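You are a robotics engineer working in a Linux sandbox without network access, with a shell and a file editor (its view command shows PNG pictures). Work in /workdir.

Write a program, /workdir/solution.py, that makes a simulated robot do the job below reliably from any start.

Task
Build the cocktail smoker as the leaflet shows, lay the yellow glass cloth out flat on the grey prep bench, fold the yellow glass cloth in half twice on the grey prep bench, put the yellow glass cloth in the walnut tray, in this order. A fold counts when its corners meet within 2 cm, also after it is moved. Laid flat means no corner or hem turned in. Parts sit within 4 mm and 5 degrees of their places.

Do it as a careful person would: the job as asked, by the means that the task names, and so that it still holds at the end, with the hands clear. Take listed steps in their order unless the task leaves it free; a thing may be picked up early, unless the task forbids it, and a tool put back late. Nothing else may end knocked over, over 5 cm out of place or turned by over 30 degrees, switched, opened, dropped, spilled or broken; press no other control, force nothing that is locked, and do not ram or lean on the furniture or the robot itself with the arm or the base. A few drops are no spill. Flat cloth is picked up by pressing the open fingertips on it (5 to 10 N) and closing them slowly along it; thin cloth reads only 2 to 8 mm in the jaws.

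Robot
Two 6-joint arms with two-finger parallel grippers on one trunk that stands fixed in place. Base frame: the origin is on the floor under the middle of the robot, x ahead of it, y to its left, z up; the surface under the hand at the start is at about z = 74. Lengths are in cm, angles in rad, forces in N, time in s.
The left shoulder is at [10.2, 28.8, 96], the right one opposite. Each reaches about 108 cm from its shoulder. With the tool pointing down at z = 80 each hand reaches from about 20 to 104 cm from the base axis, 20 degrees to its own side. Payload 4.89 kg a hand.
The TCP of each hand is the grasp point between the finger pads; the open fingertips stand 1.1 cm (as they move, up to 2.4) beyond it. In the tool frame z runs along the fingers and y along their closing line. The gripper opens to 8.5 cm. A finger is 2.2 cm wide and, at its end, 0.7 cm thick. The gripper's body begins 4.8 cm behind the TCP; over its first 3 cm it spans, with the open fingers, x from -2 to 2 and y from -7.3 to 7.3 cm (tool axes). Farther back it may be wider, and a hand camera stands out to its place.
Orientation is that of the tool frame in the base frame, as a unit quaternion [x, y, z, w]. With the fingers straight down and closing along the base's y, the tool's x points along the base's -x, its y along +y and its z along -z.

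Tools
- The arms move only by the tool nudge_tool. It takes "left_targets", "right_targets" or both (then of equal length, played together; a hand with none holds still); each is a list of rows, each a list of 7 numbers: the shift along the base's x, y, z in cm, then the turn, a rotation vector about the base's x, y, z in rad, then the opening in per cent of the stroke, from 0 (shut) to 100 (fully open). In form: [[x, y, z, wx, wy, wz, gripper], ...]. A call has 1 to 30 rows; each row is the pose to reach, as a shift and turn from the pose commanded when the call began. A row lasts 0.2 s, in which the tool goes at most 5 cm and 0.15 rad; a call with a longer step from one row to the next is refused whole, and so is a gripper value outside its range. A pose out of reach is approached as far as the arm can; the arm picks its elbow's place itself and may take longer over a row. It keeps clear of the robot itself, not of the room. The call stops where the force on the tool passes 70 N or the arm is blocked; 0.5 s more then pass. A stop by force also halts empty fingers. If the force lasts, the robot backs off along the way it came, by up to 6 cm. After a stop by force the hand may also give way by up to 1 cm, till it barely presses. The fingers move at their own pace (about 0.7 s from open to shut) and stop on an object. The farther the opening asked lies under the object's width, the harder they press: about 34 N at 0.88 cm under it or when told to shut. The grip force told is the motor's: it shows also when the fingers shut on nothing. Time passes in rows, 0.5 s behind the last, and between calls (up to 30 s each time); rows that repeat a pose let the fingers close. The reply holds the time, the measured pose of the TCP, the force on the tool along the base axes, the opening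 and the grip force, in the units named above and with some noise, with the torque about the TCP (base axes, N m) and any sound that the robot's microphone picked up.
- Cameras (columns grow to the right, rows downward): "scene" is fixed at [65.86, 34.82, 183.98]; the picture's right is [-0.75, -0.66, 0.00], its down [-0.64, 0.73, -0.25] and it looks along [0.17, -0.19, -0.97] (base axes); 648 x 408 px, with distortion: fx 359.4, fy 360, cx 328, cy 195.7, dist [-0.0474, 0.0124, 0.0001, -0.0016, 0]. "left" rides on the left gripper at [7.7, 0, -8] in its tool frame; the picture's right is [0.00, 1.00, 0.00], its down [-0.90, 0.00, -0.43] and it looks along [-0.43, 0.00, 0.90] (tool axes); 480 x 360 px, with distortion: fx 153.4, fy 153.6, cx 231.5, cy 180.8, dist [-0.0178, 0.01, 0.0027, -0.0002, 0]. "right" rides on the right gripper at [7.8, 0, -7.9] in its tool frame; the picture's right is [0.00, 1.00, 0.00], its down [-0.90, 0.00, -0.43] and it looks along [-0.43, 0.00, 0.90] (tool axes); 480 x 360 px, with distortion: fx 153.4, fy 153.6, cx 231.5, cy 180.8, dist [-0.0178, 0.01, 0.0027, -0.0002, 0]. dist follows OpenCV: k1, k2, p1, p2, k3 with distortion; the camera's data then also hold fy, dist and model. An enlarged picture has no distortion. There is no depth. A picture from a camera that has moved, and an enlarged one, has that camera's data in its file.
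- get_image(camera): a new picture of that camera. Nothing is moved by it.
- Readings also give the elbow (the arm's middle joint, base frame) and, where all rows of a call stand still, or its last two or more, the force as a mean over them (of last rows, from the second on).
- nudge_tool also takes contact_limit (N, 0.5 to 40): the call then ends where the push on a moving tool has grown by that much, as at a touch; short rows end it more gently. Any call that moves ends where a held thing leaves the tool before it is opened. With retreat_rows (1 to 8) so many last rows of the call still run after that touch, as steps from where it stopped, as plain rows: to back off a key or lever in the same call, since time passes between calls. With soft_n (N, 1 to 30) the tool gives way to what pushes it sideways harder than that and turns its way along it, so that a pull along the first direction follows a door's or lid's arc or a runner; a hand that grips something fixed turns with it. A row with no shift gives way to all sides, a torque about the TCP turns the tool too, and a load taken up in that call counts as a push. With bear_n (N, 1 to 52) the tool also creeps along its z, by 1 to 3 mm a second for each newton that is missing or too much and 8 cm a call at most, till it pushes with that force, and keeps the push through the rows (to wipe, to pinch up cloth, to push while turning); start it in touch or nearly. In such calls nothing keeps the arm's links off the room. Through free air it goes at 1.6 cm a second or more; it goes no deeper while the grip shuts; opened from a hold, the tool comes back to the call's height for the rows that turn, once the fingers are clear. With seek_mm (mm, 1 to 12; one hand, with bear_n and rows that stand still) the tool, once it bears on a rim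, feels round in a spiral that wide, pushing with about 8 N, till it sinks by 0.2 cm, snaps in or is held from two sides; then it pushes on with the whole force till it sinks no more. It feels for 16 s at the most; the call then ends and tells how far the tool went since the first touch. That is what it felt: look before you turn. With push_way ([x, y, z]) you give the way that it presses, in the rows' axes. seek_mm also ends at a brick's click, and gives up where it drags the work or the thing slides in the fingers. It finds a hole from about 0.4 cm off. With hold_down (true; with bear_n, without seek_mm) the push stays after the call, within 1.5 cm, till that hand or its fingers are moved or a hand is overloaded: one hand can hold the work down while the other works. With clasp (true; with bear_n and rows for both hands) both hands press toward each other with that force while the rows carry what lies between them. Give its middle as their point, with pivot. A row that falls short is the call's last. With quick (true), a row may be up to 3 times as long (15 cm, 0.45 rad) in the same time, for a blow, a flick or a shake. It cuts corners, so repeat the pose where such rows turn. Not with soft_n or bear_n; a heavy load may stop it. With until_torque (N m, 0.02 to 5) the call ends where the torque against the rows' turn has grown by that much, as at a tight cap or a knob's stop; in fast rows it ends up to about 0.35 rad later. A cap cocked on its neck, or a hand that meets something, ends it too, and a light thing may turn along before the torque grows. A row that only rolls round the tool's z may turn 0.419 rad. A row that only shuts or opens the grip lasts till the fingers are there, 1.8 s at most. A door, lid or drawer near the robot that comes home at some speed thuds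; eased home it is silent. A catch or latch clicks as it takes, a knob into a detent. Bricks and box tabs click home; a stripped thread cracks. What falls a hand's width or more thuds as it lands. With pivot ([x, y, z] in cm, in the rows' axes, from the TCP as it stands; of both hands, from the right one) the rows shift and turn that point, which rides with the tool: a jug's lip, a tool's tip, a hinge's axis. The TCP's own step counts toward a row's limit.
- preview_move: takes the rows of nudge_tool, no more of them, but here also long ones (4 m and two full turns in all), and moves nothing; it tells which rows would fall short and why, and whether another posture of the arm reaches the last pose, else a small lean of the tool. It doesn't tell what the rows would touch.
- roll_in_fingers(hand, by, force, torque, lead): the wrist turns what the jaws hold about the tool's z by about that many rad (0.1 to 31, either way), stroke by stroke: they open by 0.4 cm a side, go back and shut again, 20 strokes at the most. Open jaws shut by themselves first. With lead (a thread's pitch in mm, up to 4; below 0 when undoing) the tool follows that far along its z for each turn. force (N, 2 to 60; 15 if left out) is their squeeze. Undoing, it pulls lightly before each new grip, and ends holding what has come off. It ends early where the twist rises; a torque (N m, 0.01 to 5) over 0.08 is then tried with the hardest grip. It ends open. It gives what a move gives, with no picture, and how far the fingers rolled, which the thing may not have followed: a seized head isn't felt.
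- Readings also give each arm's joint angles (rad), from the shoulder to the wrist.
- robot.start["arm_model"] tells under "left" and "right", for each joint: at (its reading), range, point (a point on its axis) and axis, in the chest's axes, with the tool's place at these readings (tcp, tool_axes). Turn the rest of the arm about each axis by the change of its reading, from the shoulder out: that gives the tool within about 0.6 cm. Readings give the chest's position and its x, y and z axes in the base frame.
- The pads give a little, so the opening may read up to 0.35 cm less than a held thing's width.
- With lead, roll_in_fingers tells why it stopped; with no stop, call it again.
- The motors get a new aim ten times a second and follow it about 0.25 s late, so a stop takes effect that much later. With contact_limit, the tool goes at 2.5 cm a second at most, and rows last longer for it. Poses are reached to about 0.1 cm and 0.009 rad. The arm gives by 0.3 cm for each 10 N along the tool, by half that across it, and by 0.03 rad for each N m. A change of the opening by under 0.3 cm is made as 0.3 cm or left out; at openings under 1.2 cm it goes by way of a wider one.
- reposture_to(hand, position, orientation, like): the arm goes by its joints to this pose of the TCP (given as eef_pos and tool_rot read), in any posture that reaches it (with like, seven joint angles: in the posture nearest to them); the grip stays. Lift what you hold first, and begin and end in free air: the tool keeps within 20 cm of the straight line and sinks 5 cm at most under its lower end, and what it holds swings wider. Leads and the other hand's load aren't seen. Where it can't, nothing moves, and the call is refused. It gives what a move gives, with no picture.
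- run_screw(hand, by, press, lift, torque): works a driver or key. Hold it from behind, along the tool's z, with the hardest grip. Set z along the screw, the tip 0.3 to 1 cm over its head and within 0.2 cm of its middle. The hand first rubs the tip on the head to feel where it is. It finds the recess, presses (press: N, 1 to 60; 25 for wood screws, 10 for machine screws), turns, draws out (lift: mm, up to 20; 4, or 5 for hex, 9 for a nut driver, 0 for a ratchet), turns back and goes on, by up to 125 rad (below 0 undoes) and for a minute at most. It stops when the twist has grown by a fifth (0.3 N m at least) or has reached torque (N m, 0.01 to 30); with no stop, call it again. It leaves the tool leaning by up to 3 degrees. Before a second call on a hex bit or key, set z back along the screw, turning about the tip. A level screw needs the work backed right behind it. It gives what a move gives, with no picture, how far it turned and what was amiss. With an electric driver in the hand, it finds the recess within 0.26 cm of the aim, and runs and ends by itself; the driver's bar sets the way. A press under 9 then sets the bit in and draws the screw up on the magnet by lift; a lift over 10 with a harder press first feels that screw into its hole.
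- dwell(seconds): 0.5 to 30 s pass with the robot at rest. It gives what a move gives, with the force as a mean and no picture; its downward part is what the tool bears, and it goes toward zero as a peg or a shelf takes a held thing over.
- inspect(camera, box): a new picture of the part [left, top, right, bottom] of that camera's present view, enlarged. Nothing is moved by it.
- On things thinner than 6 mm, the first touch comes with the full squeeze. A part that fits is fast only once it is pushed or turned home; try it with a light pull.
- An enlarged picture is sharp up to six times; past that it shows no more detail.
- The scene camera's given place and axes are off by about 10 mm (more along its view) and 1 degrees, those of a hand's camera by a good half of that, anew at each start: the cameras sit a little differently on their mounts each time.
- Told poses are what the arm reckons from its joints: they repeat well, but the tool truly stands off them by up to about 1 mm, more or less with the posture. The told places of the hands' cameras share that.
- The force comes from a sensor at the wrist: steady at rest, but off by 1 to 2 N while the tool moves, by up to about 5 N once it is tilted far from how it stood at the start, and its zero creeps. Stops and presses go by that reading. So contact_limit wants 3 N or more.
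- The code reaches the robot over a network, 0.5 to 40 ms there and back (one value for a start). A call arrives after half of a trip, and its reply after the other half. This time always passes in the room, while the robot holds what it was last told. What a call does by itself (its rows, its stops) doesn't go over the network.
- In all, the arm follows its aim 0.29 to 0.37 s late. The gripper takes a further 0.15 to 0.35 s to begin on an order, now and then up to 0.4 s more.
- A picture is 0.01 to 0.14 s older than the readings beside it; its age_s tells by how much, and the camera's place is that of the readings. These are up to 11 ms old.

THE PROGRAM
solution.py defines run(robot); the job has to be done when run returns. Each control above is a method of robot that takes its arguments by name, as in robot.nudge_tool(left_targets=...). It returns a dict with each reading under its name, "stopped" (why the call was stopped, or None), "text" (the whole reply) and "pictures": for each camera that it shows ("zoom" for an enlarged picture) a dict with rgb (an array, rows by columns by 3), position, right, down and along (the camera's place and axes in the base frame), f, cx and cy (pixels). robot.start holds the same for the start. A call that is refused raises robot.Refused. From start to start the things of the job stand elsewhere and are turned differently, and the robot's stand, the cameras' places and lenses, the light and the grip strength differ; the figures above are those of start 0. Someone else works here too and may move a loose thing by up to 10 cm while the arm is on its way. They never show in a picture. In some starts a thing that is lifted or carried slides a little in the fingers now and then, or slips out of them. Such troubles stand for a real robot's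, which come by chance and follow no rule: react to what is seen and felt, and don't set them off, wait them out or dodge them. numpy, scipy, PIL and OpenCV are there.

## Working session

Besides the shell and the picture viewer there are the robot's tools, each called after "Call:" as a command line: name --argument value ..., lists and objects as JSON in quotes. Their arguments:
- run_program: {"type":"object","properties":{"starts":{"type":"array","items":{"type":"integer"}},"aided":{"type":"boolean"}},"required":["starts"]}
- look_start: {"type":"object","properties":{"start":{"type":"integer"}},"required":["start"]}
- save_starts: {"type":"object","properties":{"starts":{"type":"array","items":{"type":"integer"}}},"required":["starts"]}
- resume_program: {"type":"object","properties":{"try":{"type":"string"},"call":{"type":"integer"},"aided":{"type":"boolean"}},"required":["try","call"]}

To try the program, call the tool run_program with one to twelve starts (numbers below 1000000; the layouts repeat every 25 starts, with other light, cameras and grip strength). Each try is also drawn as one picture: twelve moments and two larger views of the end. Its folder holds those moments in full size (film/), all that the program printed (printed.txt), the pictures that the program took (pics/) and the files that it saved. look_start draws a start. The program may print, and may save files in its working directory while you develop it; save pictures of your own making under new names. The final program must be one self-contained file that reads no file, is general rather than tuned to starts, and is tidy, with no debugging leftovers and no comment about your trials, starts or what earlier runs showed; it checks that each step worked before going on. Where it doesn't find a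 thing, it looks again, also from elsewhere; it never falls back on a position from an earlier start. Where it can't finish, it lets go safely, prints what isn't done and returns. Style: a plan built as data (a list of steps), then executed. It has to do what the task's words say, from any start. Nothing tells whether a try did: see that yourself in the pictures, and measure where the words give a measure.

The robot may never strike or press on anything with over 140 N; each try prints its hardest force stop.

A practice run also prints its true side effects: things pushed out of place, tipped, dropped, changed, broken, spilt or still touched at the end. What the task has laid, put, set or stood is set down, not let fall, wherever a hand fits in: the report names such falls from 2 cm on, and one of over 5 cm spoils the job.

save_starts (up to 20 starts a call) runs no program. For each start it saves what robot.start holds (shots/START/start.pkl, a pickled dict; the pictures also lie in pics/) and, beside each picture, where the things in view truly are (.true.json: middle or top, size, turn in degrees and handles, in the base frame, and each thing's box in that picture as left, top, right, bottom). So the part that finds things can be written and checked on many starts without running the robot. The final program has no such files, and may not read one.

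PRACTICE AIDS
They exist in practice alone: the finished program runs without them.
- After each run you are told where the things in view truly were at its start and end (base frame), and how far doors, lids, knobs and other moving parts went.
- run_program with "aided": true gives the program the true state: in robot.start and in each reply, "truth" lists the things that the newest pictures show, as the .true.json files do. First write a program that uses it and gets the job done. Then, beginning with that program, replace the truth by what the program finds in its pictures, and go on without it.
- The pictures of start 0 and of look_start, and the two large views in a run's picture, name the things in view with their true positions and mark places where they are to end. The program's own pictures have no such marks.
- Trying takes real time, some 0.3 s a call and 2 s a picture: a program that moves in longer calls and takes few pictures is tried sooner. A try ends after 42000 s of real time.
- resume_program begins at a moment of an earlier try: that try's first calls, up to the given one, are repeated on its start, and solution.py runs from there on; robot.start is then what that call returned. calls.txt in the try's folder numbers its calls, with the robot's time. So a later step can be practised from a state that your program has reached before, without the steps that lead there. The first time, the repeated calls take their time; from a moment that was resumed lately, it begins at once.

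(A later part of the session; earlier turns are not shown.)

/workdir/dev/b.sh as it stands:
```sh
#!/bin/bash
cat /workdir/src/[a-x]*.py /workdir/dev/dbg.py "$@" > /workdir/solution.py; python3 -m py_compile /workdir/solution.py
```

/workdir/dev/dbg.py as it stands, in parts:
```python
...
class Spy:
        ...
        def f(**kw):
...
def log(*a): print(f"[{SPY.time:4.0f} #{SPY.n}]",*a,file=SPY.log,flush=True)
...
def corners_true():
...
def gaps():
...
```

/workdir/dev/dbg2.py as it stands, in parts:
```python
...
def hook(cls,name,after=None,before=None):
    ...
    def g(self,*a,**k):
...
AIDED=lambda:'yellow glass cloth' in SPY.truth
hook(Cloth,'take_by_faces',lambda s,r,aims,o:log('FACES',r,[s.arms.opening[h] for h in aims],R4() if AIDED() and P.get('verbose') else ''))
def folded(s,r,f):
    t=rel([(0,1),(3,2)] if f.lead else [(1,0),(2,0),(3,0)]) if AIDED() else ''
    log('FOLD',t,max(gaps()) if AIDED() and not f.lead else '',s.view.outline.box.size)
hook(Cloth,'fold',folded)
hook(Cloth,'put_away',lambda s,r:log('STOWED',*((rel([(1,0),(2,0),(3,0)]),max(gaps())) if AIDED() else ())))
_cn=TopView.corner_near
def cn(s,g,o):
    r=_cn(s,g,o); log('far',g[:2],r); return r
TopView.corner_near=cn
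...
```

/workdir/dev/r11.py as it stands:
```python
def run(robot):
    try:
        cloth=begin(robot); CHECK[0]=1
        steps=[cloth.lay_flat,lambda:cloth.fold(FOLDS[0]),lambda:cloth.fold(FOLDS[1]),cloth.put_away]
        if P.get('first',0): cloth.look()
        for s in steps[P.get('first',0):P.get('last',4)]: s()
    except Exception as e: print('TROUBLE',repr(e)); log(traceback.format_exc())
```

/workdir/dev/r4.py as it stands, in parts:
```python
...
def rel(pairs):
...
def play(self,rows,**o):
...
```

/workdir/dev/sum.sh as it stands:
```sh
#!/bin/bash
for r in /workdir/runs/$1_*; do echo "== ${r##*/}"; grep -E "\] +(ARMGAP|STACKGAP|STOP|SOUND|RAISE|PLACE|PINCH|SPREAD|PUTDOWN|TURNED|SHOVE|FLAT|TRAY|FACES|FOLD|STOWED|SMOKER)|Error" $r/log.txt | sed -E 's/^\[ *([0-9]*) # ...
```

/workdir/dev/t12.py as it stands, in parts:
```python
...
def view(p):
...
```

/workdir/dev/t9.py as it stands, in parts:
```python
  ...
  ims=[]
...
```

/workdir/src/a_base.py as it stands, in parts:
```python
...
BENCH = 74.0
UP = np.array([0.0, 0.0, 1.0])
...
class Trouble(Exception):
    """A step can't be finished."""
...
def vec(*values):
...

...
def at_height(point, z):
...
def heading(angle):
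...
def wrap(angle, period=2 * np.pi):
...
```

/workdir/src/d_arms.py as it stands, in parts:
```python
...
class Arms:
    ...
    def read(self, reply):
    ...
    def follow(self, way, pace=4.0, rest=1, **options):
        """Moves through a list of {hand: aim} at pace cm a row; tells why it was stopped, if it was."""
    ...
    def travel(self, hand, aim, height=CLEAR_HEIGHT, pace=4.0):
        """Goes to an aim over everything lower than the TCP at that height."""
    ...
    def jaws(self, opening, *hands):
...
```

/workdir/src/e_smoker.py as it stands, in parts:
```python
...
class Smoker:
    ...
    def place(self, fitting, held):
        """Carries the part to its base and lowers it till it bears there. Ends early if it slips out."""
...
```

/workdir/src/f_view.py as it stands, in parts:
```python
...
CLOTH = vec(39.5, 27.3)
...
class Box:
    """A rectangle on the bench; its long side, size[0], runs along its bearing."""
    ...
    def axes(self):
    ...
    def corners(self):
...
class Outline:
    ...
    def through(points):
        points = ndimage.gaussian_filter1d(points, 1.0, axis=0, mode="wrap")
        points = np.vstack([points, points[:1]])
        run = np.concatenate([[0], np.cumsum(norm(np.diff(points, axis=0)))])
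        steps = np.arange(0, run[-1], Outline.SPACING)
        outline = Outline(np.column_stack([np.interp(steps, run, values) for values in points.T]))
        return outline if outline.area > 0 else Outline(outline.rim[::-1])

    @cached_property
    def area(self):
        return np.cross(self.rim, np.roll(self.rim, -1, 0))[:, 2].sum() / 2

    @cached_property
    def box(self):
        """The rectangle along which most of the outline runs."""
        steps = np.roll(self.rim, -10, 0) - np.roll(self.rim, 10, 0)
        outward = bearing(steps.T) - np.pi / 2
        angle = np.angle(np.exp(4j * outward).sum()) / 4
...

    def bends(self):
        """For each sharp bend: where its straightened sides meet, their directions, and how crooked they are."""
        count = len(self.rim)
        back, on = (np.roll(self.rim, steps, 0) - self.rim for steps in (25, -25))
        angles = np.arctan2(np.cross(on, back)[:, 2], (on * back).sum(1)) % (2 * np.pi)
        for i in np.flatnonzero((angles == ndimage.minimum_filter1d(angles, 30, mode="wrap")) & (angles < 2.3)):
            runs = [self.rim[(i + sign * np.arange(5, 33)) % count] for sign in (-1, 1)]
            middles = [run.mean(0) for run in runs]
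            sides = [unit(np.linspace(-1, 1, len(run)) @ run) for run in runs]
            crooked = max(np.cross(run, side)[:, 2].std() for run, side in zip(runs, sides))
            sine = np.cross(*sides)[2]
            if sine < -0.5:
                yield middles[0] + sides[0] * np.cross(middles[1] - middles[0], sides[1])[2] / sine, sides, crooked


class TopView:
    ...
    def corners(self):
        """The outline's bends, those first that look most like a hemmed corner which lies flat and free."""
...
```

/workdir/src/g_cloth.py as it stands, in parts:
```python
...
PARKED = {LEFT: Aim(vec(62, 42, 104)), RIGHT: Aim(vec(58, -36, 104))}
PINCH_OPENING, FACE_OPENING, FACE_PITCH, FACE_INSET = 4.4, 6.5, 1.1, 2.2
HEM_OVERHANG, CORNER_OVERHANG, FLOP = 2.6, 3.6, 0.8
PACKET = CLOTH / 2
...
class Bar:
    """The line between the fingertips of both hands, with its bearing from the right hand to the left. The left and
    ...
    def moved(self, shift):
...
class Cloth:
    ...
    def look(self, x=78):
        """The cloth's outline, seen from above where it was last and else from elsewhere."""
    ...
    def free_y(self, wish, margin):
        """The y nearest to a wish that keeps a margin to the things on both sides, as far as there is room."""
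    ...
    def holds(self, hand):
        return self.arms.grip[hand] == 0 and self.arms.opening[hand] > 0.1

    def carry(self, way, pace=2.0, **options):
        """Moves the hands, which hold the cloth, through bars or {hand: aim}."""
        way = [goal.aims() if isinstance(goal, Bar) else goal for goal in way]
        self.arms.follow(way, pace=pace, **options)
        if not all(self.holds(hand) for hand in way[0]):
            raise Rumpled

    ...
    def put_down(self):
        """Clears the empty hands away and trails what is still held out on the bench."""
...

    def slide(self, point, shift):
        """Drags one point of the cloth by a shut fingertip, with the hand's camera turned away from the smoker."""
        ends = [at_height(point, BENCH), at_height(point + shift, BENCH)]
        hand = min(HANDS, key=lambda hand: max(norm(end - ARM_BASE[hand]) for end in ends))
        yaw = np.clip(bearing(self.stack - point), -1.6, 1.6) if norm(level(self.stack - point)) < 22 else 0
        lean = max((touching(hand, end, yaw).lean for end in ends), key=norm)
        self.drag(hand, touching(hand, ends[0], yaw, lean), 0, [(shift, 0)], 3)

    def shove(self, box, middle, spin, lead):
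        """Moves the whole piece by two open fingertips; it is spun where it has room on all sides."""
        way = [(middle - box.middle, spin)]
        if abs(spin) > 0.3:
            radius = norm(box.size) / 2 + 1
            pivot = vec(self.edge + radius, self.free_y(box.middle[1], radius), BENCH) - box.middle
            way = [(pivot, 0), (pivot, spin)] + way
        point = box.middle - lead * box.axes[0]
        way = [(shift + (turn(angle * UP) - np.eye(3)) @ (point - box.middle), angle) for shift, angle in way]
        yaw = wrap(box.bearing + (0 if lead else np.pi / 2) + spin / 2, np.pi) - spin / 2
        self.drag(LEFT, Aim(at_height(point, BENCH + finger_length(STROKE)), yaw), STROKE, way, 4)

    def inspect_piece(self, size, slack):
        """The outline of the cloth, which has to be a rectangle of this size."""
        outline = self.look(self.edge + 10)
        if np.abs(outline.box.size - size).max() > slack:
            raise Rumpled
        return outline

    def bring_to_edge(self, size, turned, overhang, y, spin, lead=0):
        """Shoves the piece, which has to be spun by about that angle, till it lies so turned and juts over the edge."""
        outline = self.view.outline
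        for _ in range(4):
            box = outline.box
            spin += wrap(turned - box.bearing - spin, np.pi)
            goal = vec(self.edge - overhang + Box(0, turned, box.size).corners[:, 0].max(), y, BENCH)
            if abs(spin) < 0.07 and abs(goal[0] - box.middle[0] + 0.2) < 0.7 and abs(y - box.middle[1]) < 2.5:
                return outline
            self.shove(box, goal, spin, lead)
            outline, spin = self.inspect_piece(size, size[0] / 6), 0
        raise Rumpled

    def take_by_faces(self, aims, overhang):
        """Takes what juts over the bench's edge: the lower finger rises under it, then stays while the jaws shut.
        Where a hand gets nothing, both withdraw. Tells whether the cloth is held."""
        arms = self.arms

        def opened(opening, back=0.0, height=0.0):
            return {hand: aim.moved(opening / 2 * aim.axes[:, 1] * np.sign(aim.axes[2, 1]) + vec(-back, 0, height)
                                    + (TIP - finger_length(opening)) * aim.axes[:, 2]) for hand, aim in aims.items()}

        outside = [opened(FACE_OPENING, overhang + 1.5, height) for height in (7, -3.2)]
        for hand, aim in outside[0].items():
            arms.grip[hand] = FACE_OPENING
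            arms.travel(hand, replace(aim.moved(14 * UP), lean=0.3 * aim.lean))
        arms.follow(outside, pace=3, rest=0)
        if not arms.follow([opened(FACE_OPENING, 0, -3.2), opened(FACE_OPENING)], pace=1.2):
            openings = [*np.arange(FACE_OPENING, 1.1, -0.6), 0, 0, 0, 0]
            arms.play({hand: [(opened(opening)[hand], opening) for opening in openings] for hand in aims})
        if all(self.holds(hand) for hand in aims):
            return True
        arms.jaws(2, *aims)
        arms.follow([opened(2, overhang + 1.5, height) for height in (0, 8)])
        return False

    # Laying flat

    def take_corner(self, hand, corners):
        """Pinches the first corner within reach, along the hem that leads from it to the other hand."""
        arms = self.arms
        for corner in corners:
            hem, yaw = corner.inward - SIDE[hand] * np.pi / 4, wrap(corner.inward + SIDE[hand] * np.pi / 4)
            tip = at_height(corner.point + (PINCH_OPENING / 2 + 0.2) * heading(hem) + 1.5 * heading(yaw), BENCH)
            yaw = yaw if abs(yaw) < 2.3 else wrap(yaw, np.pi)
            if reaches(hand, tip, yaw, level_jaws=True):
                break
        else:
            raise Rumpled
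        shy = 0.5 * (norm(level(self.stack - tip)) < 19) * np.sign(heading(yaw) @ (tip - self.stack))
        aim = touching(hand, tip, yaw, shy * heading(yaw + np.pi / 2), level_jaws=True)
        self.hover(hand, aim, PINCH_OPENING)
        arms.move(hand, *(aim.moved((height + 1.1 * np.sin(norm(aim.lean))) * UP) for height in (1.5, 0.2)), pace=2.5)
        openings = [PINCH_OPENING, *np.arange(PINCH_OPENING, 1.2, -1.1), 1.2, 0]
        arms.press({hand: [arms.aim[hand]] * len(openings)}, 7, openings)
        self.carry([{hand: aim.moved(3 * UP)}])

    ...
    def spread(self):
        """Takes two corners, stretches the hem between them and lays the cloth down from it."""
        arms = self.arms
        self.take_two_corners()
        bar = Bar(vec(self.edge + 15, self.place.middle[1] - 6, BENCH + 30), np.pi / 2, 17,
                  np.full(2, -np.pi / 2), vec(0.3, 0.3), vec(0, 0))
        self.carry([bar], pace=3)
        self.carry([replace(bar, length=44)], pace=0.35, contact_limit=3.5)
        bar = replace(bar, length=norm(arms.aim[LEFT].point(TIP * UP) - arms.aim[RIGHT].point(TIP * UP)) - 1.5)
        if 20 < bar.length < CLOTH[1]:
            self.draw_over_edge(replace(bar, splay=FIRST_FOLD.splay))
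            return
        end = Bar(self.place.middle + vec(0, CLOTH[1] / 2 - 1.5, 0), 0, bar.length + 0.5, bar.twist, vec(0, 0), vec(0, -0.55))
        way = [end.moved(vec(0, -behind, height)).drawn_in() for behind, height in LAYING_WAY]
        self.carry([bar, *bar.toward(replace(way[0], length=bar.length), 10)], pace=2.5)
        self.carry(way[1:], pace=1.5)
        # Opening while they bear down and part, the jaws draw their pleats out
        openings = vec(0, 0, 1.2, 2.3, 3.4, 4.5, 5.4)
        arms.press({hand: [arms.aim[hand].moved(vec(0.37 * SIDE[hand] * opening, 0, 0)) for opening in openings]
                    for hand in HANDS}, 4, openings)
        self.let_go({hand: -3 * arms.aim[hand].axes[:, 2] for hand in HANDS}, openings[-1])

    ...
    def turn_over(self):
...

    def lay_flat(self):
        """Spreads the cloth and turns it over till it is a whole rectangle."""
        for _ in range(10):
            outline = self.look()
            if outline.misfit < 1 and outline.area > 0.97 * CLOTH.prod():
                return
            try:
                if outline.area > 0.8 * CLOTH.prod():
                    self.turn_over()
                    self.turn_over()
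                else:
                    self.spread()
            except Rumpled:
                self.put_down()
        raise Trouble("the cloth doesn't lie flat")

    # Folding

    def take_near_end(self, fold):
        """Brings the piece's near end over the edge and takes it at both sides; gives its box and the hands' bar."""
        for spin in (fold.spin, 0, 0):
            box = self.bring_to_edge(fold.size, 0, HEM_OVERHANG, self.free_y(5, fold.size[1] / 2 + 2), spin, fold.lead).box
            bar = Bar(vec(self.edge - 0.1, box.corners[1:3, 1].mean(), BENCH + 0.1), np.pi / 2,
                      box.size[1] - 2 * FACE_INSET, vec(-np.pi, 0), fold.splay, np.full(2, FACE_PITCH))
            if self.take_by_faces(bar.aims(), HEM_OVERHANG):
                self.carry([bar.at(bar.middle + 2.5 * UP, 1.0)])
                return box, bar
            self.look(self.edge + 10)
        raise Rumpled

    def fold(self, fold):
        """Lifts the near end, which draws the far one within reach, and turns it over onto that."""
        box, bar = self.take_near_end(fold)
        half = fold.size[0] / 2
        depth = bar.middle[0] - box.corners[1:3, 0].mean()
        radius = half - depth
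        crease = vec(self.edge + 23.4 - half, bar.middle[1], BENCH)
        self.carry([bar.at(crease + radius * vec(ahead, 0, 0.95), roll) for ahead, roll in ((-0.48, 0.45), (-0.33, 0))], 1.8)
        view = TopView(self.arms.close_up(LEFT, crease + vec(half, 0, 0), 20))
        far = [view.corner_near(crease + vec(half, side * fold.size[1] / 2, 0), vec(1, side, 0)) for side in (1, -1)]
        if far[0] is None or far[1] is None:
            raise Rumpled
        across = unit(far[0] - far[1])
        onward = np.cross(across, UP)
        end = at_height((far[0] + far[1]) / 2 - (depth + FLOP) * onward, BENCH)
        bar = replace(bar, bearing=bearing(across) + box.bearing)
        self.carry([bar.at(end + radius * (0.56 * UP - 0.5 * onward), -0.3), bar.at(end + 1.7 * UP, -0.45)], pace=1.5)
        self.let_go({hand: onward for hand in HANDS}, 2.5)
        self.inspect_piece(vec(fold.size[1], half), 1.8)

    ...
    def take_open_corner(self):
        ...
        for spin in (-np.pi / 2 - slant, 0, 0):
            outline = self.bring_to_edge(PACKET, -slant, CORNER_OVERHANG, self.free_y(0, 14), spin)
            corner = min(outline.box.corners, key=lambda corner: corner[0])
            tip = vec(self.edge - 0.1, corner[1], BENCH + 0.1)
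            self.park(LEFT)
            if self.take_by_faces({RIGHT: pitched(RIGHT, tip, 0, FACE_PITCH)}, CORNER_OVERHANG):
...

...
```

```bash
cd /workdir; cp src/g_cloth.py dev/g_cloth_052.txt; python3 - <<'EOF'
import re
p='src/g_cloth.py'; s=open(p).read()
def rep(a,b,n=1):
    global s
    assert s.count(a)==n,(a,s.count(a)); s=s.replace(a,b)
def cut(a,b):
    global s
    i=s.index(a); j=s.index(b,i); s=s[:i]+s[j:]
def swap(a,b,new):
    global s
    i=s.index(a); j=s.index(b,i); s=s[:i]+new+s[j:]
rep("4.4, 6.5, 1.1, 2.2","4.4, 5.5, 1.1, 2.2")
rep("HEM_OVERHANG, CORNER_OVERHANG, FLOP = 2.6, 3.6, 0.8","HEM_OVERHANG, CORNER_OVERHANG, EDGE_GAP, FLOP = 2.7, 3.7, 0.5, 0.5")
cut("    def slide(self","    def shove(")
rep("self.arms.opening[hand] > 0.1","0.1 < self.arms.opening[hand] < 1.6")
rep("""        self.arms.follow(way, pace=pace, **options)
        if not all(self.holds(hand) for hand in way[0]):
""","""        stopped = self.arms.follow(way, pace=pace, **options)
        if (stopped and "contact_limit" not in options) or not all(self.holds(hand) for hand in way[0]):
""")
swap("    def inspect_piece(","    def take_by_faces(",'''    def inspect_piece(self, size, slack):
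        """The box of the cloth, which has to be a rectangle of this size."""
        box = self.look(self.edge + 10).box
        if np.abs(box.size - size).max() > slack:
            raise Rumpled
        return box

    def juts(self):
        return self.view.outline.rim[:, 0].min() < self.edge - 1.2

    def draw_in(self):
        """Draws what juts over the edge, where it droops out of sight, onto the bench; gives the whole outline."""
        for _ in range(4):
            if not self.juts():
                break
            box = self.view.outline.box
            self.shove(box, box.middle + vec(5, 0, 0), 0, 0)
            self.look()
        return self.view.outline

    def bring_to_edge(self, size, turned, overhang, y, spin, lead=0):
        """Shoves the piece, which has to be spun by about that angle, till it lies so turned and juts over the edge.
        Gives the box that it would fill if it didn't droop."""
        for _ in range(4):
            box = self.draw_in().box
            spin += wrap(turned - box.bearing - spin, np.pi)
            self.shove(box, vec(self.edge - overhang + Box(0, turned, box.size).corners[:, 0].max(), y, BENCH), spin, lead)
            seen, spin = self.inspect_piece(size, size[0] / 6), 0
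            if self.juts() and abs(seen.bearing - turned) < 0.07 and abs(seen.middle[1] - y) < 2.5:
                return Box(seen.middle + (seen.size[0] - box.size[0]) / 2 * seen.axes[0], seen.bearing, box.size)
        raise Rumpled

''')
swap("        outside = [opened(","    # Laying flat",'''        outside = [opened(FACE_OPENING, overhang + 1.5, height) for height in (7, -2.3)]
        for hand, aim in outside[0].items():
            arms.grip[hand] = FACE_OPENING
            arms.travel(hand, replace(aim.moved(14 * UP), lean=0.3 * aim.lean))
        arms.follow(outside, pace=3)
        if arms.follow([opened(FACE_OPENING, 0, -2.3), opened(FACE_OPENING)], pace=0.5, contact_limit=8):
            self.edge -= 0.3
        else:
            openings = [*np.arange(FACE_OPENING, 1.1, -0.6), 0, 0, 0, 0]
            arms.play({hand: [(opened(opening)[hand], opening) for opening in openings] for hand in aims})
            if all(self.holds(hand) for hand in aims):
                return True
            arms.jaws(2, *aims)
        arms.follow([{hand: arms.aim[hand].moved(vec(-overhang - 1.5, 0, height)) for hand in aims} for height in (0, 10)])
        return False

''')
rep("+ 1.5 * heading(yaw), BENCH)","+ 1.2 * heading(yaw), BENCH)")
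cut("        if 20 < bar.length < CLOTH[1]:","        end = Bar(self.place.middle")
swap("    def lay_flat(","    # Folding",'''    def lay_flat(self):
        """Spreads the cloth and turns it over twice, till it is a whole rectangle."""
        for _ in range(10):
            try:
                self.look()
                if self.draw_in().area < 0.8 * CLOTH.prod():
                    self.spread()
                    continue
                self.turn_over()
                outline = self.turn_over()
                if outline.misfit < 1 and outline.area > 0.97 * CLOTH.prod():
                    return
            except Rumpled:
                self.put_down()
        raise Trouble("the cloth doesn't lie flat")

''')
rep("spin, fold.lead).box\n","spin, fold.lead)\n")
rep("Bar(vec(self.edge - 0.1, box.corners","Bar(vec(self.edge - EDGE_GAP, box.corners")
rep("end = at_height((far[0] + far[1]) / 2 - (depth + FLOP) * onward, BENCH)","end = at_height(far[0] - box.size[1] / 2 * across - (depth + FLOP) * onward, BENCH)")
rep("""            outline = self.bring_to_edge(PACKET, -slant, CORNER_OVERHANG, self.free_y(0, 14), spin)
            corner = min(outline.box.corners, key=lambda corner: corner[0])
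            tip = vec(self.edge - 0.1, corner[1], BENCH + 0.1)
""","""            box = self.bring_to_edge(PACKET, -slant, CORNER_OVERHANG, self.free_y(0, 14), spin)
            tip = vec(self.edge - EDGE_GAP, min(box.corners, key=lambda corner: corner[0])[1], BENCH + 0.1)
""")
open(p,'w').write(s)
p='src/f_view.py'; s=open(p).read()
cut("    @cached_property\n    def tips","    def bends")
open(p,'w').write(s)
EOF
grep -n "tips\b" src/*.py dev/dbg*.py dev/r4.py | head
python3 - <<'EOF'
p='/workdir/dev/dbg2.py'; s=open(p).read()
s=s.replace("""def folded(s,r,f):
    t=rel([(0,1),(3,2)] if f.lead else [(1,0),(2,0),(3,0)]) if AIDED() else ''
""","""def layers():
    C,_=corners_true(); return ' '.join(str(np.round(C[i]-C[3],1)[:2]) for i in (2,1,0))+f" z{C[[3,2,1,0],2].argsort()}"
def edge_hook(s,r,*a,**k):
    t=''
    if AIDED():
        C,_=corners_true(); t=C[np.argsort(C[:,0])].round(1).tolist()
    log('EDGE',np.round(s.edge-np.sort(r.corners[:,0])[:2],1),round(s.edge-s.view.outline.rim[:,0].min(),1),r.corners[:,:2].round(1).tolist(),t)
hook(Cloth,'bring_to_edge',edge_hook)
def folded(s,r,f):
    t=(rel([(1,0),(2,3)]) if f.lead else layers()) if AIDED() else ''
""").replace("*((rel([(1,0),(2,0),(3,0)]),max(gaps()))","*((layers(),max(gaps()))")
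s=s.replace("r=_cn(s,g,o); log('far',g[:2],r); return r","r=_cn(s,g,o); log('far',g[:2],r,corners_true()[0].tolist() if AIDED() else ''); return r")
open(p,'w').write(s)
EOF
echo '{}' > dev/par.json; dev/b.sh dev/r4.py dev/dbg2.py dev/r11.py; grep -n "far " runs/052_start{5,10}/log.txt
```

```text
src/d_arms.py:10:    """How far the fingertips stand beyond the TCP."""
src/d_arms.py:141:        """Bears down with the fingertips while the hands follow {hand: aims} and the jaws those openings."""
src/e_smoker.py:7:    and height at which the jaws hold it, and how far the fingertips pass that place."""
src/g_cloth.py:21:    """The aim that has the shut fingertips at tip."""
src/g_cloth.py:40:    """The line between the fingertips of both hands, with its bearing from the right hand to the left. The left and
src/g_cloth.py:88:    """A fold across a piece so long and wide. Before it, fingertips that far ahead of the piece's middle
src/g_cloth.py:189:        """Sets the fingertips on the cloth at an aim and drags it through a way of (shift, spin)."""
src/g_cloth.py:205:        """Moves the whole piece by two open fingertips; it is spun where it has room on all sides."""
src/g_cloth.py:391:        """Turns the packet's four loose corners over the edge and takes them; gives the tips' place."""
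runs/052_start5/log.txt:24:[ 318 #106] far [80.1  18.65] [79.32 18.73 74.  ]
runs/052_start5/log.txt:25:[ 318 #106] far [80.1  -8.65] [79.7  -8.09 74.  ]
runs/052_start5/log.txt:31:[ 387 #129] far [80.1  14.57] [81.11 14.17 74.  ]
runs/052_start5/log.txt:32:[ 387 #129] far [80.1  -5.18] [80.91 -4.86 74.  ]
runs/052_start10/log.txt:24:[ 316 #106] far [80.25 23.14] [79.81 22.63 74.  ]
runs/052_start10/log.txt:25:[ 316 #106] far [80.25 -4.16] [79.44 -3.08 74.  ]
runs/052_start10/log.txt:31:[ 386 #129] far [80.25 15.2 ] [81.28 14.9  74.  ]
runs/052_start10/log.txt:32:[ 386 #129] far [80.25 -4.55] [80.9  -4.63 74.  ]
```

Call:
run_program --starts '[2,8,9,12,20,14]' --aided true

```text
start 2: the program ran to its end; ended at 472 s after 190 calls; force stops 0; side effects: none; picture: runs/054_start2/film.png
truly, at the start (base frame, cm): serving slate middle [64.6, 37.2, 75.1], turned -105.0 degrees; small rocks glass middle [96.2, 48.8, 78.3], turned -103.0 degrees; oak smoker top middle [88.6, 38.9, 77.0], turned 175.0 degrees; steel burner cup middle [81.3, 53.7, 76.2], turned 76.0 degrees; dark smoker lid middle [80.4, 35.3, 75.9], turned -79.0 degrees; yellow glass cloth middle [81.9, 8.7, 76.0], its own corners [[84.1, 0.0, 74.1], [72.7, 7.8, 74.4], [70.1, 4.4, 74.4], [95.0, 12.1, 74.1]], 34% lying open; grey prep bench top [96.8, 12.3, 74.0], turned -90.0 degrees; cloth tray top [79.3, -30.8, 74.6], turned -90.0 degrees; smoker board middle [84.8, 44.1, 74.4], turned -95.0 degrees; walnut tray middle [79.3, -30.8, 75.3], turned -90.0 degrees
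truly, at the end (base frame, cm): serving slate middle [64.6, 37.2, 75.1], turned -105.0 degrees; small rocks glass middle [96.2, 48.8, 78.3], turned -103.0 degrees; oak smoker top middle [88.6, 38.9, 77.0], turned 175.0 degrees; steel burner cup middle [81.3, 53.7, 76.2], turned 76.0 degrees; dark smoker lid middle [80.4, 35.3, 75.9], turned -79.0 degrees; yellow glass cloth middle [78.4, -31.1, 75.0], its own corners [[69.1, -37.0, 75.4], [69.6, -37.5, 75.3], [68.9, -37.4, 75.3], [68.7, -37.8, 74.8]], 27% lying open; grey prep bench top [96.8, 12.3, 74.0], turned -90.0 degrees; cloth tray top [79.3, -30.8, 74.6], turned -90.0 degrees; walnut tray middle [79.3, -30.8, 75.3], turned -90.0 degrees; smoker board middle [84.8, 44.1, 74.4], turned -95.0 degrees; cedar block middle [78.3, -59.2, 78.9], turned -90.0 degrees; small white bowl middle [65.3, -52.2, 75.4], turned 180.0 degrees; red t-shirt middle [107.9, -28.2, 78.2], its own corners (two of the hem, then the upper outer ends) [[95.6, -28.4, 74.4], [109.4, -26.2, 74.1], [98.7, -40.8, 74.2], [100.6, -22.1, 74.1]], the middle of its top edge [120.8, -31.2, 74.4], 13% lying open; folded red t-shirt middle [91.4, -61.5, 76.9], turned -89.0 degrees; folded red t-shirt middle [90.8, -60.9, 75.0], turned -91.0 degrees

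start 8: the program ran to its end; ended at 497 s after 199 calls; force stops 0; side effects: none; picture: runs/054_start8/film.png
truly, at the start (base frame, cm): serving slate middle [66.8, 35.5, 75.1], turned 20.0 degrees; small rocks glass middle [95.2, 54.0, 77.8], turned 26.0 degrees; oak smoker top middle [95.3, 35.2, 77.0], turned -61.0 degrees; steel burner cup middle [82.1, 46.2, 76.2], turned 39.0 degrees; dark smoker lid middle [82.3, 31.8, 75.9], turned 37.0 degrees; yellow glass cloth middle [81.9, 3.7, 76.0], its own corners [[84.1, -5.0, 74.1], [72.7, 2.8, 74.4], [70.1, -0.6, 74.4], [95.0, 7.1, 74.1]], 34% lying open; grey prep bench top [96.8, 7.3, 74.0], turned -90.0 degrees; cloth tray top [78.0, -30.0, 74.6], turned -97.0 degrees; walnut tray middle [78.0, -30.0, 75.3], turned -97.0 degrees
truly, at the end (base frame, cm): serving slate middle [66.8, 35.5, 75.1], turned 20.0 degrees; small rocks glass middle [95.2, 54.0, 77.8], turned 26.0 degrees; oak smoker top middle [95.3, 35.2, 77.0], turned -61.0 degrees; steel burner cup middle [82.1, 46.2, 76.2], turned 39.0 degrees; dark smoker lid middle [82.3, 31.8, 75.9], turned 37.0 degrees; yellow glass cloth middle [78.1, -30.3, 75.0], its own corners [[68.6, -36.2, 75.6], [69.1, -36.5, 75.5], [69.0, -36.5, 75.3], [68.4, -36.8, 74.7]], 25% lying open; grey prep bench top [96.8, 7.3, 74.0], turned -90.0 degrees; cloth tray top [78.0, -30.0, 74.6], turned -97.0 degrees; walnut tray middle [78.0, -30.0, 75.3], turned -97.0 degrees; red t-shirt middle [107.9, -33.2, 78.2], its own corners (two of the hem, then the upper outer ends) [[95.6, -33.4, 74.4], [109.4, -31.2, 74.1], [98.7, -45.8, 74.2], [100.6, -27.1, 74.1]], the middle of its top edge [120.8, -36.2, 74.3], 13% lying open; smoker board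 middle [88.7, 38.5, 74.4], turned -86.0 degrees; small white bowl middle [65.3, -57.2, 75.4], turned 180.0 degrees; cedar block middle [78.3, -64.2, 78.9], turned -90.0 degrees

start 9: the program ran to its end; ended at 845 s after 276 calls; force stops 0; side effects: none; picture: runs/054_start9/film.png
truly, at the start (base frame, cm): serving slate middle [71.8, 42.8, 75.1], turned -59.0 degrees; small rocks glass middle [94.7, 63.1, 77.8], turned -27.0 degrees; oak smoker top middle [95.9, 38.7, 76.6], turned 148.0 degrees; steel burner cup middle [86.5, 59.1, 76.2], turned 89.0 degrees; dark smoker lid middle [85.5, 39.4, 75.7], turned -90.0 degrees; yellow glass cloth middle [86.9, 13.8, 76.0], its own corners [[89.1, 5.0, 74.1], [77.7, 12.9, 74.4], [75.1, 9.4, 74.4], [100.0, 17.2, 74.1]], 34% lying open; grey prep bench top [101.8, 17.3, 74.0], turned -90.0 degrees; cloth tray top [80.0, -20.4, 74.6], turned -89.0 degrees; walnut tray middle [80.0, -20.4, 75.3], turned -89.0 degrees
truly, at the end (base frame, cm): serving slate middle [71.8, 42.8, 75.1], turned -59.0 degrees; small rocks glass middle [94.7, 63.1, 77.8], turned -27.0 degrees; oak smoker top middle [95.9, 38.7, 76.6], turned 148.0 degrees; steel burner cup middle [86.5, 59.1, 76.2], turned 89.0 degrees; dark smoker lid middle [85.5, 39.4, 75.7], turned -90.0 degrees; yellow glass cloth middle [85.0, 15.7, 74.8], its own corners [[74.0, 9.6, 74.5], [72.7, 12.2, 74.4], [95.9, 2.2, 74.1], [93.3, 12.1, 74.1]], 48% lying open; grey prep bench top [101.8, 17.3, 74.0], turned -90.0 degrees; cloth tray top [79.2, -20.3, 74.6], turned -88.0 degrees; smoker board middle [91.8, 49.8, 74.4], turned -90.0 degrees; smoker leaflet middle [122.2, 42.8, 87.3], turned -104.0 degrees; walnut tray middle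 [79.2, -20.3, 75.3], turned -88.0 degrees
TROUBLE Trouble("the cloth doesn't lie flat")

start 12: the program ran to its end; ended at 467 s after 190 calls; force stops 0; side effects: none; picture: runs/054_start12/film.png
truly, at the start (base frame, cm): serving slate middle [66.5, 29.5, 75.1], turned 153.0 degrees; small rocks glass middle [97.3, 46.6, 77.8], turned 87.0 degrees; oak smoker top middle [93.3, 29.8, 77.0], turned 135.0 degrees; steel burner cup middle [82.5, 22.5, 75.4], turned 174.0 degrees; dark smoker lid middle [82.8, 43.8, 75.9], turned 151.0 degrees; yellow glass cloth middle [81.9, -1.3, 76.0], its own corners [[84.1, -10.0, 74.1], [72.7, -2.2, 74.4], [70.1, -5.6, 74.4], [95.0, 2.1, 74.1]], 34% lying open; grey prep bench top [96.8, 2.3, 74.0], turned -90.0 degrees; cloth tray top [76.7, -36.6, 74.6], turned -85.0 degrees; smoker board middle [86.8, 34.7, 74.4], turned -90.0 degrees; walnut tray middle [76.7, -36.6, 75.3], turned -85.0 degrees
truly, at the end (base frame, cm): serving slate middle [66.5, 29.5, 75.1], turned 153.0 degrees; small rocks glass middle [97.3, 46.6, 77.8], turned 87.0 degrees; oak smoker top middle [93.3, 29.8, 77.0], turned 135.0 degrees; steel burner cup middle [82.5, 22.5, 75.4], turned 174.0 degrees; dark smoker lid middle [82.8, 43.8, 75.9], turned 151.0 degrees; yellow glass cloth middle [76.9, -36.4, 75.0], its own corners [[68.0, -43.3, 75.2], [68.8, -43.7, 75.0], [68.7, -43.5, 74.9], [67.6, -43.7, 74.7]], 27% lying open; grey prep bench top [96.8, 2.3, 74.0], turned -90.0 degrees; cloth tray top [76.7, -36.6, 74.6], turned -85.0 degrees; walnut tray middle [76.7, -36.6, 75.3], turned -85.0 degrees; smoker board middle [86.8, 34.7, 74.4], turned -90.0 degrees; red t-shirt middle [107.9, -38.2, 78.2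], its own corners (two of the hem, then the upper outer ends) [[95.6, -38.4, 74.4], [109.4, -36.2, 74.1], [98.7, -50.8, 74.2], [100.6, -32.1, 74.1]], the middle of its top edge [120.8, -41.2, 74.4], 13% lying open; small white bowl middle [65.3, -62.2, 75.4], turned 180.0 degrees; cedar block middle [78.3, -69.2, 78.9], turned -90.0 degrees

start 20: the program ran to its end; ended at 481 s after 190 calls; force stops 0; side effects: none; picture: runs/054_start20/film.png
truly, at the start (base frame, cm): serving slate middle [65.7, 37.0, 75.1], turned -8.0 degrees; small rocks glass middle [95.0, 39.7, 78.7], turned 35.0 degrees; oak smoker top middle [94.9, 26.3, 76.7], turned -35.0 degrees; steel burner cup middle [81.8, 42.4, 76.2], turned 0.0 degrees; dark smoker lid middle [79.2, 28.4, 75.7], turned -125.0 degrees; yellow glass cloth middle [81.9, -1.3, 76.0], its own corners [[84.1, -10.0, 74.1], [72.7, -2.2, 74.4], [70.1, -5.6, 74.4], [95.0, 2.1, 74.1]], 34% lying open; grey prep bench top [96.8, 2.3, 74.0], turned -90.0 degrees; cloth tray top [78.0, -39.0, 74.6], turned -90.0 degrees; walnut tray middle [78.0, -39.0, 75.3], turned -90.0 degrees
truly, at the end (base frame, cm): serving slate middle [65.7, 37.0, 75.1], turned -8.0 degrees; small rocks glass middle [95.0, 39.7, 78.7], turned 35.0 degrees; oak smoker top middle [94.9, 26.3, 76.7], turned -35.0 degrees; steel burner cup middle [81.8, 42.4, 76.2], turned 0.0 degrees; dark smoker lid middle [79.2, 28.4, 75.7], turned -125.0 degrees; yellow glass cloth middle [77.1, -38.6, 75.0], its own corners [[68.1, -45.2, 75.7], [68.4, -45.4, 75.3], [68.2, -45.8, 75.1], [67.8, -46.1, 74.7]], 26% lying open; grey prep bench top [96.8, 2.3, 74.0], turned -90.0 degrees; cloth tray top [78.0, -39.0, 74.6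], turned -90.0 degrees; walnut tray middle [78.0, -39.0, 75.3], turned -90.0 degrees; small white bowl middle [65.3, -62.2, 75.4], turned 180.0 degrees; cedar block middle [78.3, -69.2, 78.9], turned -90.0 degrees; red t-shirt middle [107.9, -38.2, 78.2], its own corners (two of the hem, then the upper outer ends) [[95.6, -38.4, 74.4], [109.4, -36.2, 74.1], [98.7, -50.8, 74.2], [100.6, -32.1, 74.1]], the middle of its top edge [120.8, -41.2, 74.4], 13% lying open; smoker board middle [88.0, 36.4, 74.4], turned -83.0 degrees; folded red t-shirt middle [91.4, -71.5, 76.9], turned -89.0 degrees

start 14: the program ran to its end; ended at 526 s after 208 calls; force stops 0; side effects: none; picture: runs/054_start14/film.png
truly, at the start (base frame, cm): serving slate middle [67.8, 35.7, 75.1], turned 117.0 degrees; small rocks glass middle [96.2, 59.2, 77.8], turned 29.0 degrees; oak smoker top middle [90.4, 36.1, 77.0], turned -123.0 degrees; steel burner cup middle [83.9, 51.4, 76.2], turned -114.0 degrees; dark smoker lid middle [81.8, 39.0, 75.9], turned 176.0 degrees; yellow glass cloth middle [81.9, 8.7, 76.0], its own corners [[84.1, 0.0, 74.1], [72.7, 7.8, 74.4], [70.1, 4.4, 74.4], [95.0, 12.1, 74.1]], 34% lying open; grey prep bench top [96.8, 12.3, 74.0], turned -90.0 degrees; cloth tray top [75.6, -26.2, 74.6], turned -83.0 degrees; smoker board middle [87.1, 43.1, 74.4], turned -94.0 degrees; walnut tray middle [75.6, -26.2, 75.3], turned -83.0 degrees
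truly, at the end (base frame, cm): serving slate middle [67.8, 35.7, 75.1], turned 117.0 degrees; small rocks glass middle [96.2, 59.2, 77.8], turned 29.0 degrees; oak smoker top middle [90.4, 36.1, 77.0], turned -123.0 degrees; steel burner cup middle [83.9, 51.4, 76.2], turned -114.0 degrees; dark smoker lid middle [81.8, 39.0, 75.9], turned 176.0 degrees; yellow glass cloth middle [75.0, -25.3, 75.0], its own corners [[66.8, -32.8, 75.6], [67.1, -33.1, 75.2], [66.8, -33.5, 75.1], [66.9, -33.8, 74.8]], 27% lying open; grey prep bench top [96.8, 12.3, 74.0], turned -90.0 degrees; cloth tray top [75.6, -26.2, 74.6], turned -83.0 degrees; walnut tray middle [75.6, -26.2, 75.3], turned -83.0 degrees; smoker board middle [87.1, 43.1, 74.4], turned -94.0 degrees; small white bowl middle [65.3, -52.2, 75.4], turned 180.0 degrees; red t-shirt middle [107.9, -28.2, 78.2], its own corners (two of the hem, then the upper outer ends) [[95.6, -28.4, 74.4], [109.4, -26.2, 74.1], [98.7, -40.8, 74.2], [100.6, -22.1, 74.1]], the middle of its top edge [120.8, -31.2, 74.4], 13% lying open; cedar block middle [78.3, -59.2, 78.9], turned -90.0 degrees
```

```bash
cd /workdir; dev/sum.sh 054 | sed 's/SHOVE[^;]*;/sh;/g' | cut -c1-1500
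```

```text
== 054_start12
PLACE 56.69999999999992 [-23.2 21. ] [78.95 3.85 74. ];pr0.28;pl0.2;SPREAD;sh;FACES True [0.16, 1.12] ;STACKGAP (-0.8, 'left', 'cam');TURNED 1084 m0.45 [0. -0.4 -0.2 0.2 0.3 -0.6] z[0. 0.8 0. 0.7];sh;FACES True [0.2, 0.2] ;STACKGAP (-1.1, 'left', 'cam');TURNED 1079 m0.71 [0.2 -0.2 0.2 0. 0.4 -0.3] z[0. 0. 0. 0.];FLAT 1079 m0.71 [0.2 -0.2 0.2 0. 0.4 -0.3] z[0. 0. 0. 0.];sh;FACES True [0.2, 1.2] ;FOLD [-0.9 0.4 1. ] [-0.8 0.3 0.6] [27.63 19.39];sh;FACES True [0.28, 0.28] ;FOLD [0.3 0.8] [0.6 0.8] [0.5 0. ] z[0 1 2 3] 1.0 [20. 13.94];TRAY [77.4 -37.6] 0.1 [76.7, -36.6, 75.3] 5.0;sh;FACES True [0.6] ;STOWED [1.1 0.2] [1.2 0. ] [0.4 0.4] z[0 1 2 3] 1.2;
== 054_start14
PLACE 56.999999999999915 [-12.4 27.2] [79.25 10. 74. ];pr0.27;pl0.27;SPREAD;sh;sh;sh;FACES True [0.21, 0.21] ;TURNED 1088 m0.55 [0. 0.1 -0.2 0. 0.2 -0.2] z[0. 0.4 0.8 0. ];sh;FACES True [0.17, 0.17] ;TURNED 1090 m0.62 [0.1 0.2 0.4 -0. 0.6 -0. ] z[0. 0. 0. 0.2];FLAT 1090 m0.62 [0.1 0.2 0.4 -0. 0.6 -0. ] z[0. 0. 0. 0.2];sh;FACES True [0.21, 0.17] ;FOLD [-0.4 0. 0.7] [0.1 -0.2 0.6] [27.79 19.68];sh;FACES True [0.27, 0.27] ;FOLD [-0.2 -0.3] [-0.2 0. ] [-0.4 -0.4] z[0 1 2 3] 0.9 [20.36 13.84];TRAY [76.8 -26.5] 0.1 [75.6, -26.2, 75.3] 7.0;sh;FACES True [0.44] ;STOWED [-0.1 0.3] [0.2 0.7] [-0.1 1. ] z[0 1 2 3] 1.3;
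== 054_start2
PLACE 56.849999999999916 [-14.3 28.7] [79.1 10. 74. ];pr0.21;pl0.25;SPREAD;sh;FACES True [0.29, 0.25] ;TURNED 1086 m0.61 [0.2 -1.3 -0.1 0.3 -0.7 -0. ] z[0.1 0. 1.6 0. ];sh;FACES True [0.25, 0.25] ;TURNED 1086 m0.54 [0.3 -0.2 0.3 0.2 0.4 0. ] z[0. 0. 0. 0.];FLAT 1086 m0.54 [0.3 -0.2 0.3 0.2 0.4 0. ] z[0. 0. 0. 0.];sh;FACES True [0.25, 0.21] ;FOLD [-0.5 0. 0.2] [0.1 -0.7 0.6] [27.9 19.58];sh;FACES True [0.32, 0.32] ;FOLD [-0.3 0. ] [-0.1 0.4] [-0.2 -0.1] z[0 1 2 3] 0.6 [20.4 13.89];TRAY [79.5 -33.1] 0.0 [79.3, -30.8, 75.3] 0.0;sh;FACES True [0.55] ;STOWED [0.2 0.4] [0.9 0.3] [0.4 0.8] z[0 1 2 3] 1.1;
== 054_start20
PLACE 56.849999999999916 [-25.18 23.45] [79.1 6.3 74. ];pr0.25;pl0.29;SPREAD;sh;FACES True [0.25, 0.22] ;TURNED 1082 m0.50 [0. -0.3 -0.1 0. -0. -0.2] z[0.1 0. 0.6 0. ];sh;FACES True [0.22, 0.22] ;TURNED 1085 m0.44 [0.1 0. 0.3 0. 0.4 -0.2] z[0. 0. 0. 0.];FLAT 1085 m0.44 [0.1 0. 0.3 0. 0.4 -0.2] z[0. 0. 0. 0.];sh;FACES True [0.25, 0.22] ;FOLD [-0.1 0.4 0.2] [0. -0.4 0.6] [27.63 19.59];sh;FACES True [0.4, 0.32] ;FOLD [-0.1 0.1] [-0.2 0.1] [-0.2 -0.2] z[0 1 2 3] 0.9 [20.26 13.82];TRAY [78.6 -39.4] 0.0 [78.0, -39.0, 75.3] 0.0;sh;FACES True [0.47] ;STOWED [0.4 0.3] [0.6 0.7] [0.3 0.9] z[0 1 2 3] 1.4;
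== 054_start8
PLACE 56.849999999999916 [-16.15 27. ] [79.1 9.85 74. ];pr0.27;pl0.2;SPREAD;sh;FACES True [0.2, 0.17] ;TURNED 1085 m0.62 [0.1 -0.7 -0.3 0.3 -0. -0.5] z[0.1 0. 0.5 0.6];sh;sh;FACES True [0.2, 0.2] ;TURNED 1089 m0.71 [0. -0.6 0. 0.1 0.2 -0.6] z[0. 0. 0.4 0.2];FLAT 1089 m0.71 [0. -0.6 0. 0.1 0.2 -0.6] z[0. 0. 0.4 0.2];sh;FACES True [0.2, 0.2] ;FOLD [-0.4 0.3 0.2] [-0.5 -0.1 1.1] [27.73 19.55];sh;FACES True [0.27, 0.27] ;FOLD [0. 0.5] [0.2 0.3] [0.2 -0.2] z[0 1 2 3] 0.8 [20.48 14.24];TRAY [77.7 -31.3] -0.1 [78.0, -30.0, 75.3] -7.0;sh;FACES True [0.48] ;STOWED [0.6 0.3] [0.7 0.3] [0.2 0.6] z[0 1 2 3] 1.1;
== 054_start9
PLACE 61.79999999999987 [-7.6 34.3] [84.05 10. 74. ];pr0.27;pl0.27;SPREAD;pr0.27;pl1.28;SPREAD;pr0.21;pl0.36;SPREAD;pr0.23;pl0.76;SPREAD;pr0.27;pl0.23;STACKGAP (2.9, 'left', 'fore');STACKGAP (2.8, 'left', 'fore');SPREAD;pr0.27;pl0.27;SPREAD;pr0.23;pl0.27;STACKGAP (2.9, 'left', 'fore');STACKGAP (2.9, 'left', 'fore');SPREAD;pr0.23;pl0.27;SPREAD;pr0.23;STOP stopped in row 3 (left hand): the held thing left the tool; the commanded pose is now the measu;RAISE take_corner Rumpled();RAISE spread Rumpled();PUTDOWN {'left': 3.13, 'right': 0.23};pr0.21;pl0.32;ARMGAP (2.9, 'w2', 'cam');ARMGAP (2.5, 'w2', 'cam');SPREAD;RAISE lay_flat Trouble("the cloth doesn't lie flat");
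```

```bash
cd /workdir; head -30 runs/054_start9/log.txt | cut -c1-330; python3 dev/tv.py 4 054_start9:0,1,2,3,4,5,6,7,8,9,10,11
```

```text
[  31 #8] look area 369 box [86.46 15.37] 0.13 [22.07 17.98] m4.14 [([75.0, 9.2], 2.4), ([99.9, 17.4], 3.1), ([81.1, 5.2], 4.0), ([97.0, 22.4], 7.1)] TRUE ([[89.1, 5.0, 74.1], [77.7, 12.9, 74.4], [75.1, 9.4, 74.4], [100.0, 17.2, 74.1]], 0.34)
[  31 #8] PLACE 61.79999999999987 [-7.6 34.3] [84.05 10.   74.  ]
[  36 #10] look area 375 box [86.66 15.28] -0.02 [20.86 19.32] m3.87 [([75.2, 9.3], 2.1), ([99.9, 17.4], 2.8), ([81.0, 5.3], 3.9)] TRUE ([[89.1, 5.0, 74.1], [77.7, 12.9, 74.4], [75.1, 9.4, 74.4], [100.0, 17.2, 74.1]], 0.34)
[  55 #15] PINCH right 0.27 [76.08 11.82 78.86]
[  63 #17] look area 444 box [78.74 -5.97] -1.04 [17.87  9.54] m27.70 [([70.0, -0.8], 0.5), ([98.9, -36.8], 3.8), ([88.6, -2.0], 7.3)] TRUE ([[86.2, -6.9, 74.1], [84.9, -19.4, 90.1], [82.7, -19.3, 89.6], [69.9, -0.8, 74.1]], 0.27)
[  77 #21] PINCH left 0.27 [72.3  -2.11 78.95]
[ 109 #31] SPREAD
[ 119 #33] look area 520 box [84.15 15.81] -0.02 [36.38 15.44] m5.72 [([102.4, 23.3], 1.9), ([65.2, 24.0], 3.3), ([102.6, 10.2], 4.5), ([96.7, 5.8], 6.9)] TRUE ([[96.7, 5.3, 74.1], [67.1, 20.6, 74.8], [65.3, 23.4, 74.1], [102.7, 22.4, 74.1]], 0.49)
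[ 134 #38] PINCH right 0.27 [67.56 22.83 78.74]
[ 143 #40] look area 440 box [80.96 -4.18] -1.19 [16.27  9.84] m25.20 [([87.8, 7.1], 2.4), ([73.7, 1.2], 3.7), ([90.5, 1.1], 4.4), ([95.0, -34.6], 4.5)] TRUE ([[91.0, 0.4, 74.1], [89.5, -15.0, 74.7], [83.7, -19.2, 88.9], [74.0, 1.2, 74.1]], 0.31)
[ 154 #44] PINCH left 1.28 [86.05  5.16 79.04]
[ 187 #54] SPREAD
[ 196 #56] look area 674 box [87.32 14.01] 0.34 [37.63 17.53] m7.30 [([74.3, -2.4], 1.1), ([65.1, 23.3], 3.2), ([107.5, 18.1], 4.3), ([106.1, 24.8], 8.5)] TRUE ([[107.6, 17.7, 74.1], [74.1, -2.7, 74.1], [64.8, 23.2, 74.3], [99.6, 12.3, 74.5]], 0.64)
[ 210 #61] PINCH right 0.21 [74.26  0.23 78.98]
[ 219 #63] look area 560 box [77.87 -8.73] -0.95 [16.58 11.79] m22.76 [([86.4, 9.2], 1.3), ([95.9, -4.8], 2.8), ([95.3, -34.7], 3.2), ([73.5, -18.3], 5.4)] TRUE ([[96.0, -5.3, 74.1], [83.1, -20.4, 88.6], [73.1, -18.2, 74.7], [89.8, 1.5, 74.1]], 0.39)
[ 233 #67] PINCH left 0.36 [85.05  6.93 78.98]
[ 268 #78] SPREAD
[ 277 #80] look area 569 box [87.88 16.82] -0.05 [32.31 15.71] m5.26 [([74.1, 6.6], 1.5), ([100.3, 6.4], 1.5), ([109.7, 20.2], 3.8), ([66.5, 24.1], 3.8)] TRUE ([[100.5, 5.9, 74.1], [66.6, 24.2, 74.1], [73.8, 6.4, 74.9], [109.8, 19.7, 74.4]], 0.54)
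[ 297 #85] PINCH right 0.23 [74.6   9.18 79.08]
[ 306 #87] look area 330 box [81.52 -8.42] -1.16 [10.61  9.06] m25.43 [([96.6, -35.4], 3.7), ([82.0, 0.6], 4.7), ([88.9, -2.1], 5.9), ([90.4, -14.7], 6.1)] TRUE ([[82.4, -12.9, 74.7], [81.6, -21.7, 75.0], [82.3, -19.2, 89.5], [89.0, -2.5, 74.2]], 0.2)
[ 316 #91] PINCH left 0.76 [81.92 -2.12 78.95]
[ 347 #101] SPREAD
[ 357 #103] look area 348 box [86.26 15.89] 0.26 [31.45 10.72] m6.55 [([91.7, 10.0], 1.4), ([70.8, 5.8], 3.8), ([100.8, 24.6], 6.0), ([101.9, 16.9], 6.5)] TRUE ([[91.7, 9.8, 74.1], [69.9, 8.7, 74.1], [67.5, 23.5, 74.2], [102.1, 16.6, 74.2]], 0.34)
[ 376 #108] PINCH right 0.27 [90.14 11.84 78.77]
[ 385 #110] look area 385 box [ 81.54 -13.89] -1.12 [46.59  8.49] m4.56 [([93.8, -34.4], 6.2), ([68.6, 9.1], 6.4), ([86.8, -9.2], 7.6)] TRUE ([[81.5, -19.6, 88.3], [74.9, -1.0, 74.2], [69.8, 8.6, 74.2], [81.0, -15.1, 75.5]], 0.29)
[ 399 #114] PINCH left 0.23 [69.01  6.42 79.08]
[ 425 #120]    STACKGAP (2.9, 'left', 'fore')
[ 427 #121]    STACKGAP (2.8, 'left', 'fore')
[ 434 #125] SPREAD
[ 444 #127] look area 593 box [89.02 17.53] 0.32 [40.96 15.53] m7.77 [([75.4, 2.2], 1.6), ([92.4, 5.6], 2.6), ([62.3, 25.8], 13.2)] TRUE ([[65.7, 25.7, 74.1], [92.1, 5.7, 74.5], [107.3, 23.3, 75.1], [75.3, 2.4, 74.4]], 0.56)
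```

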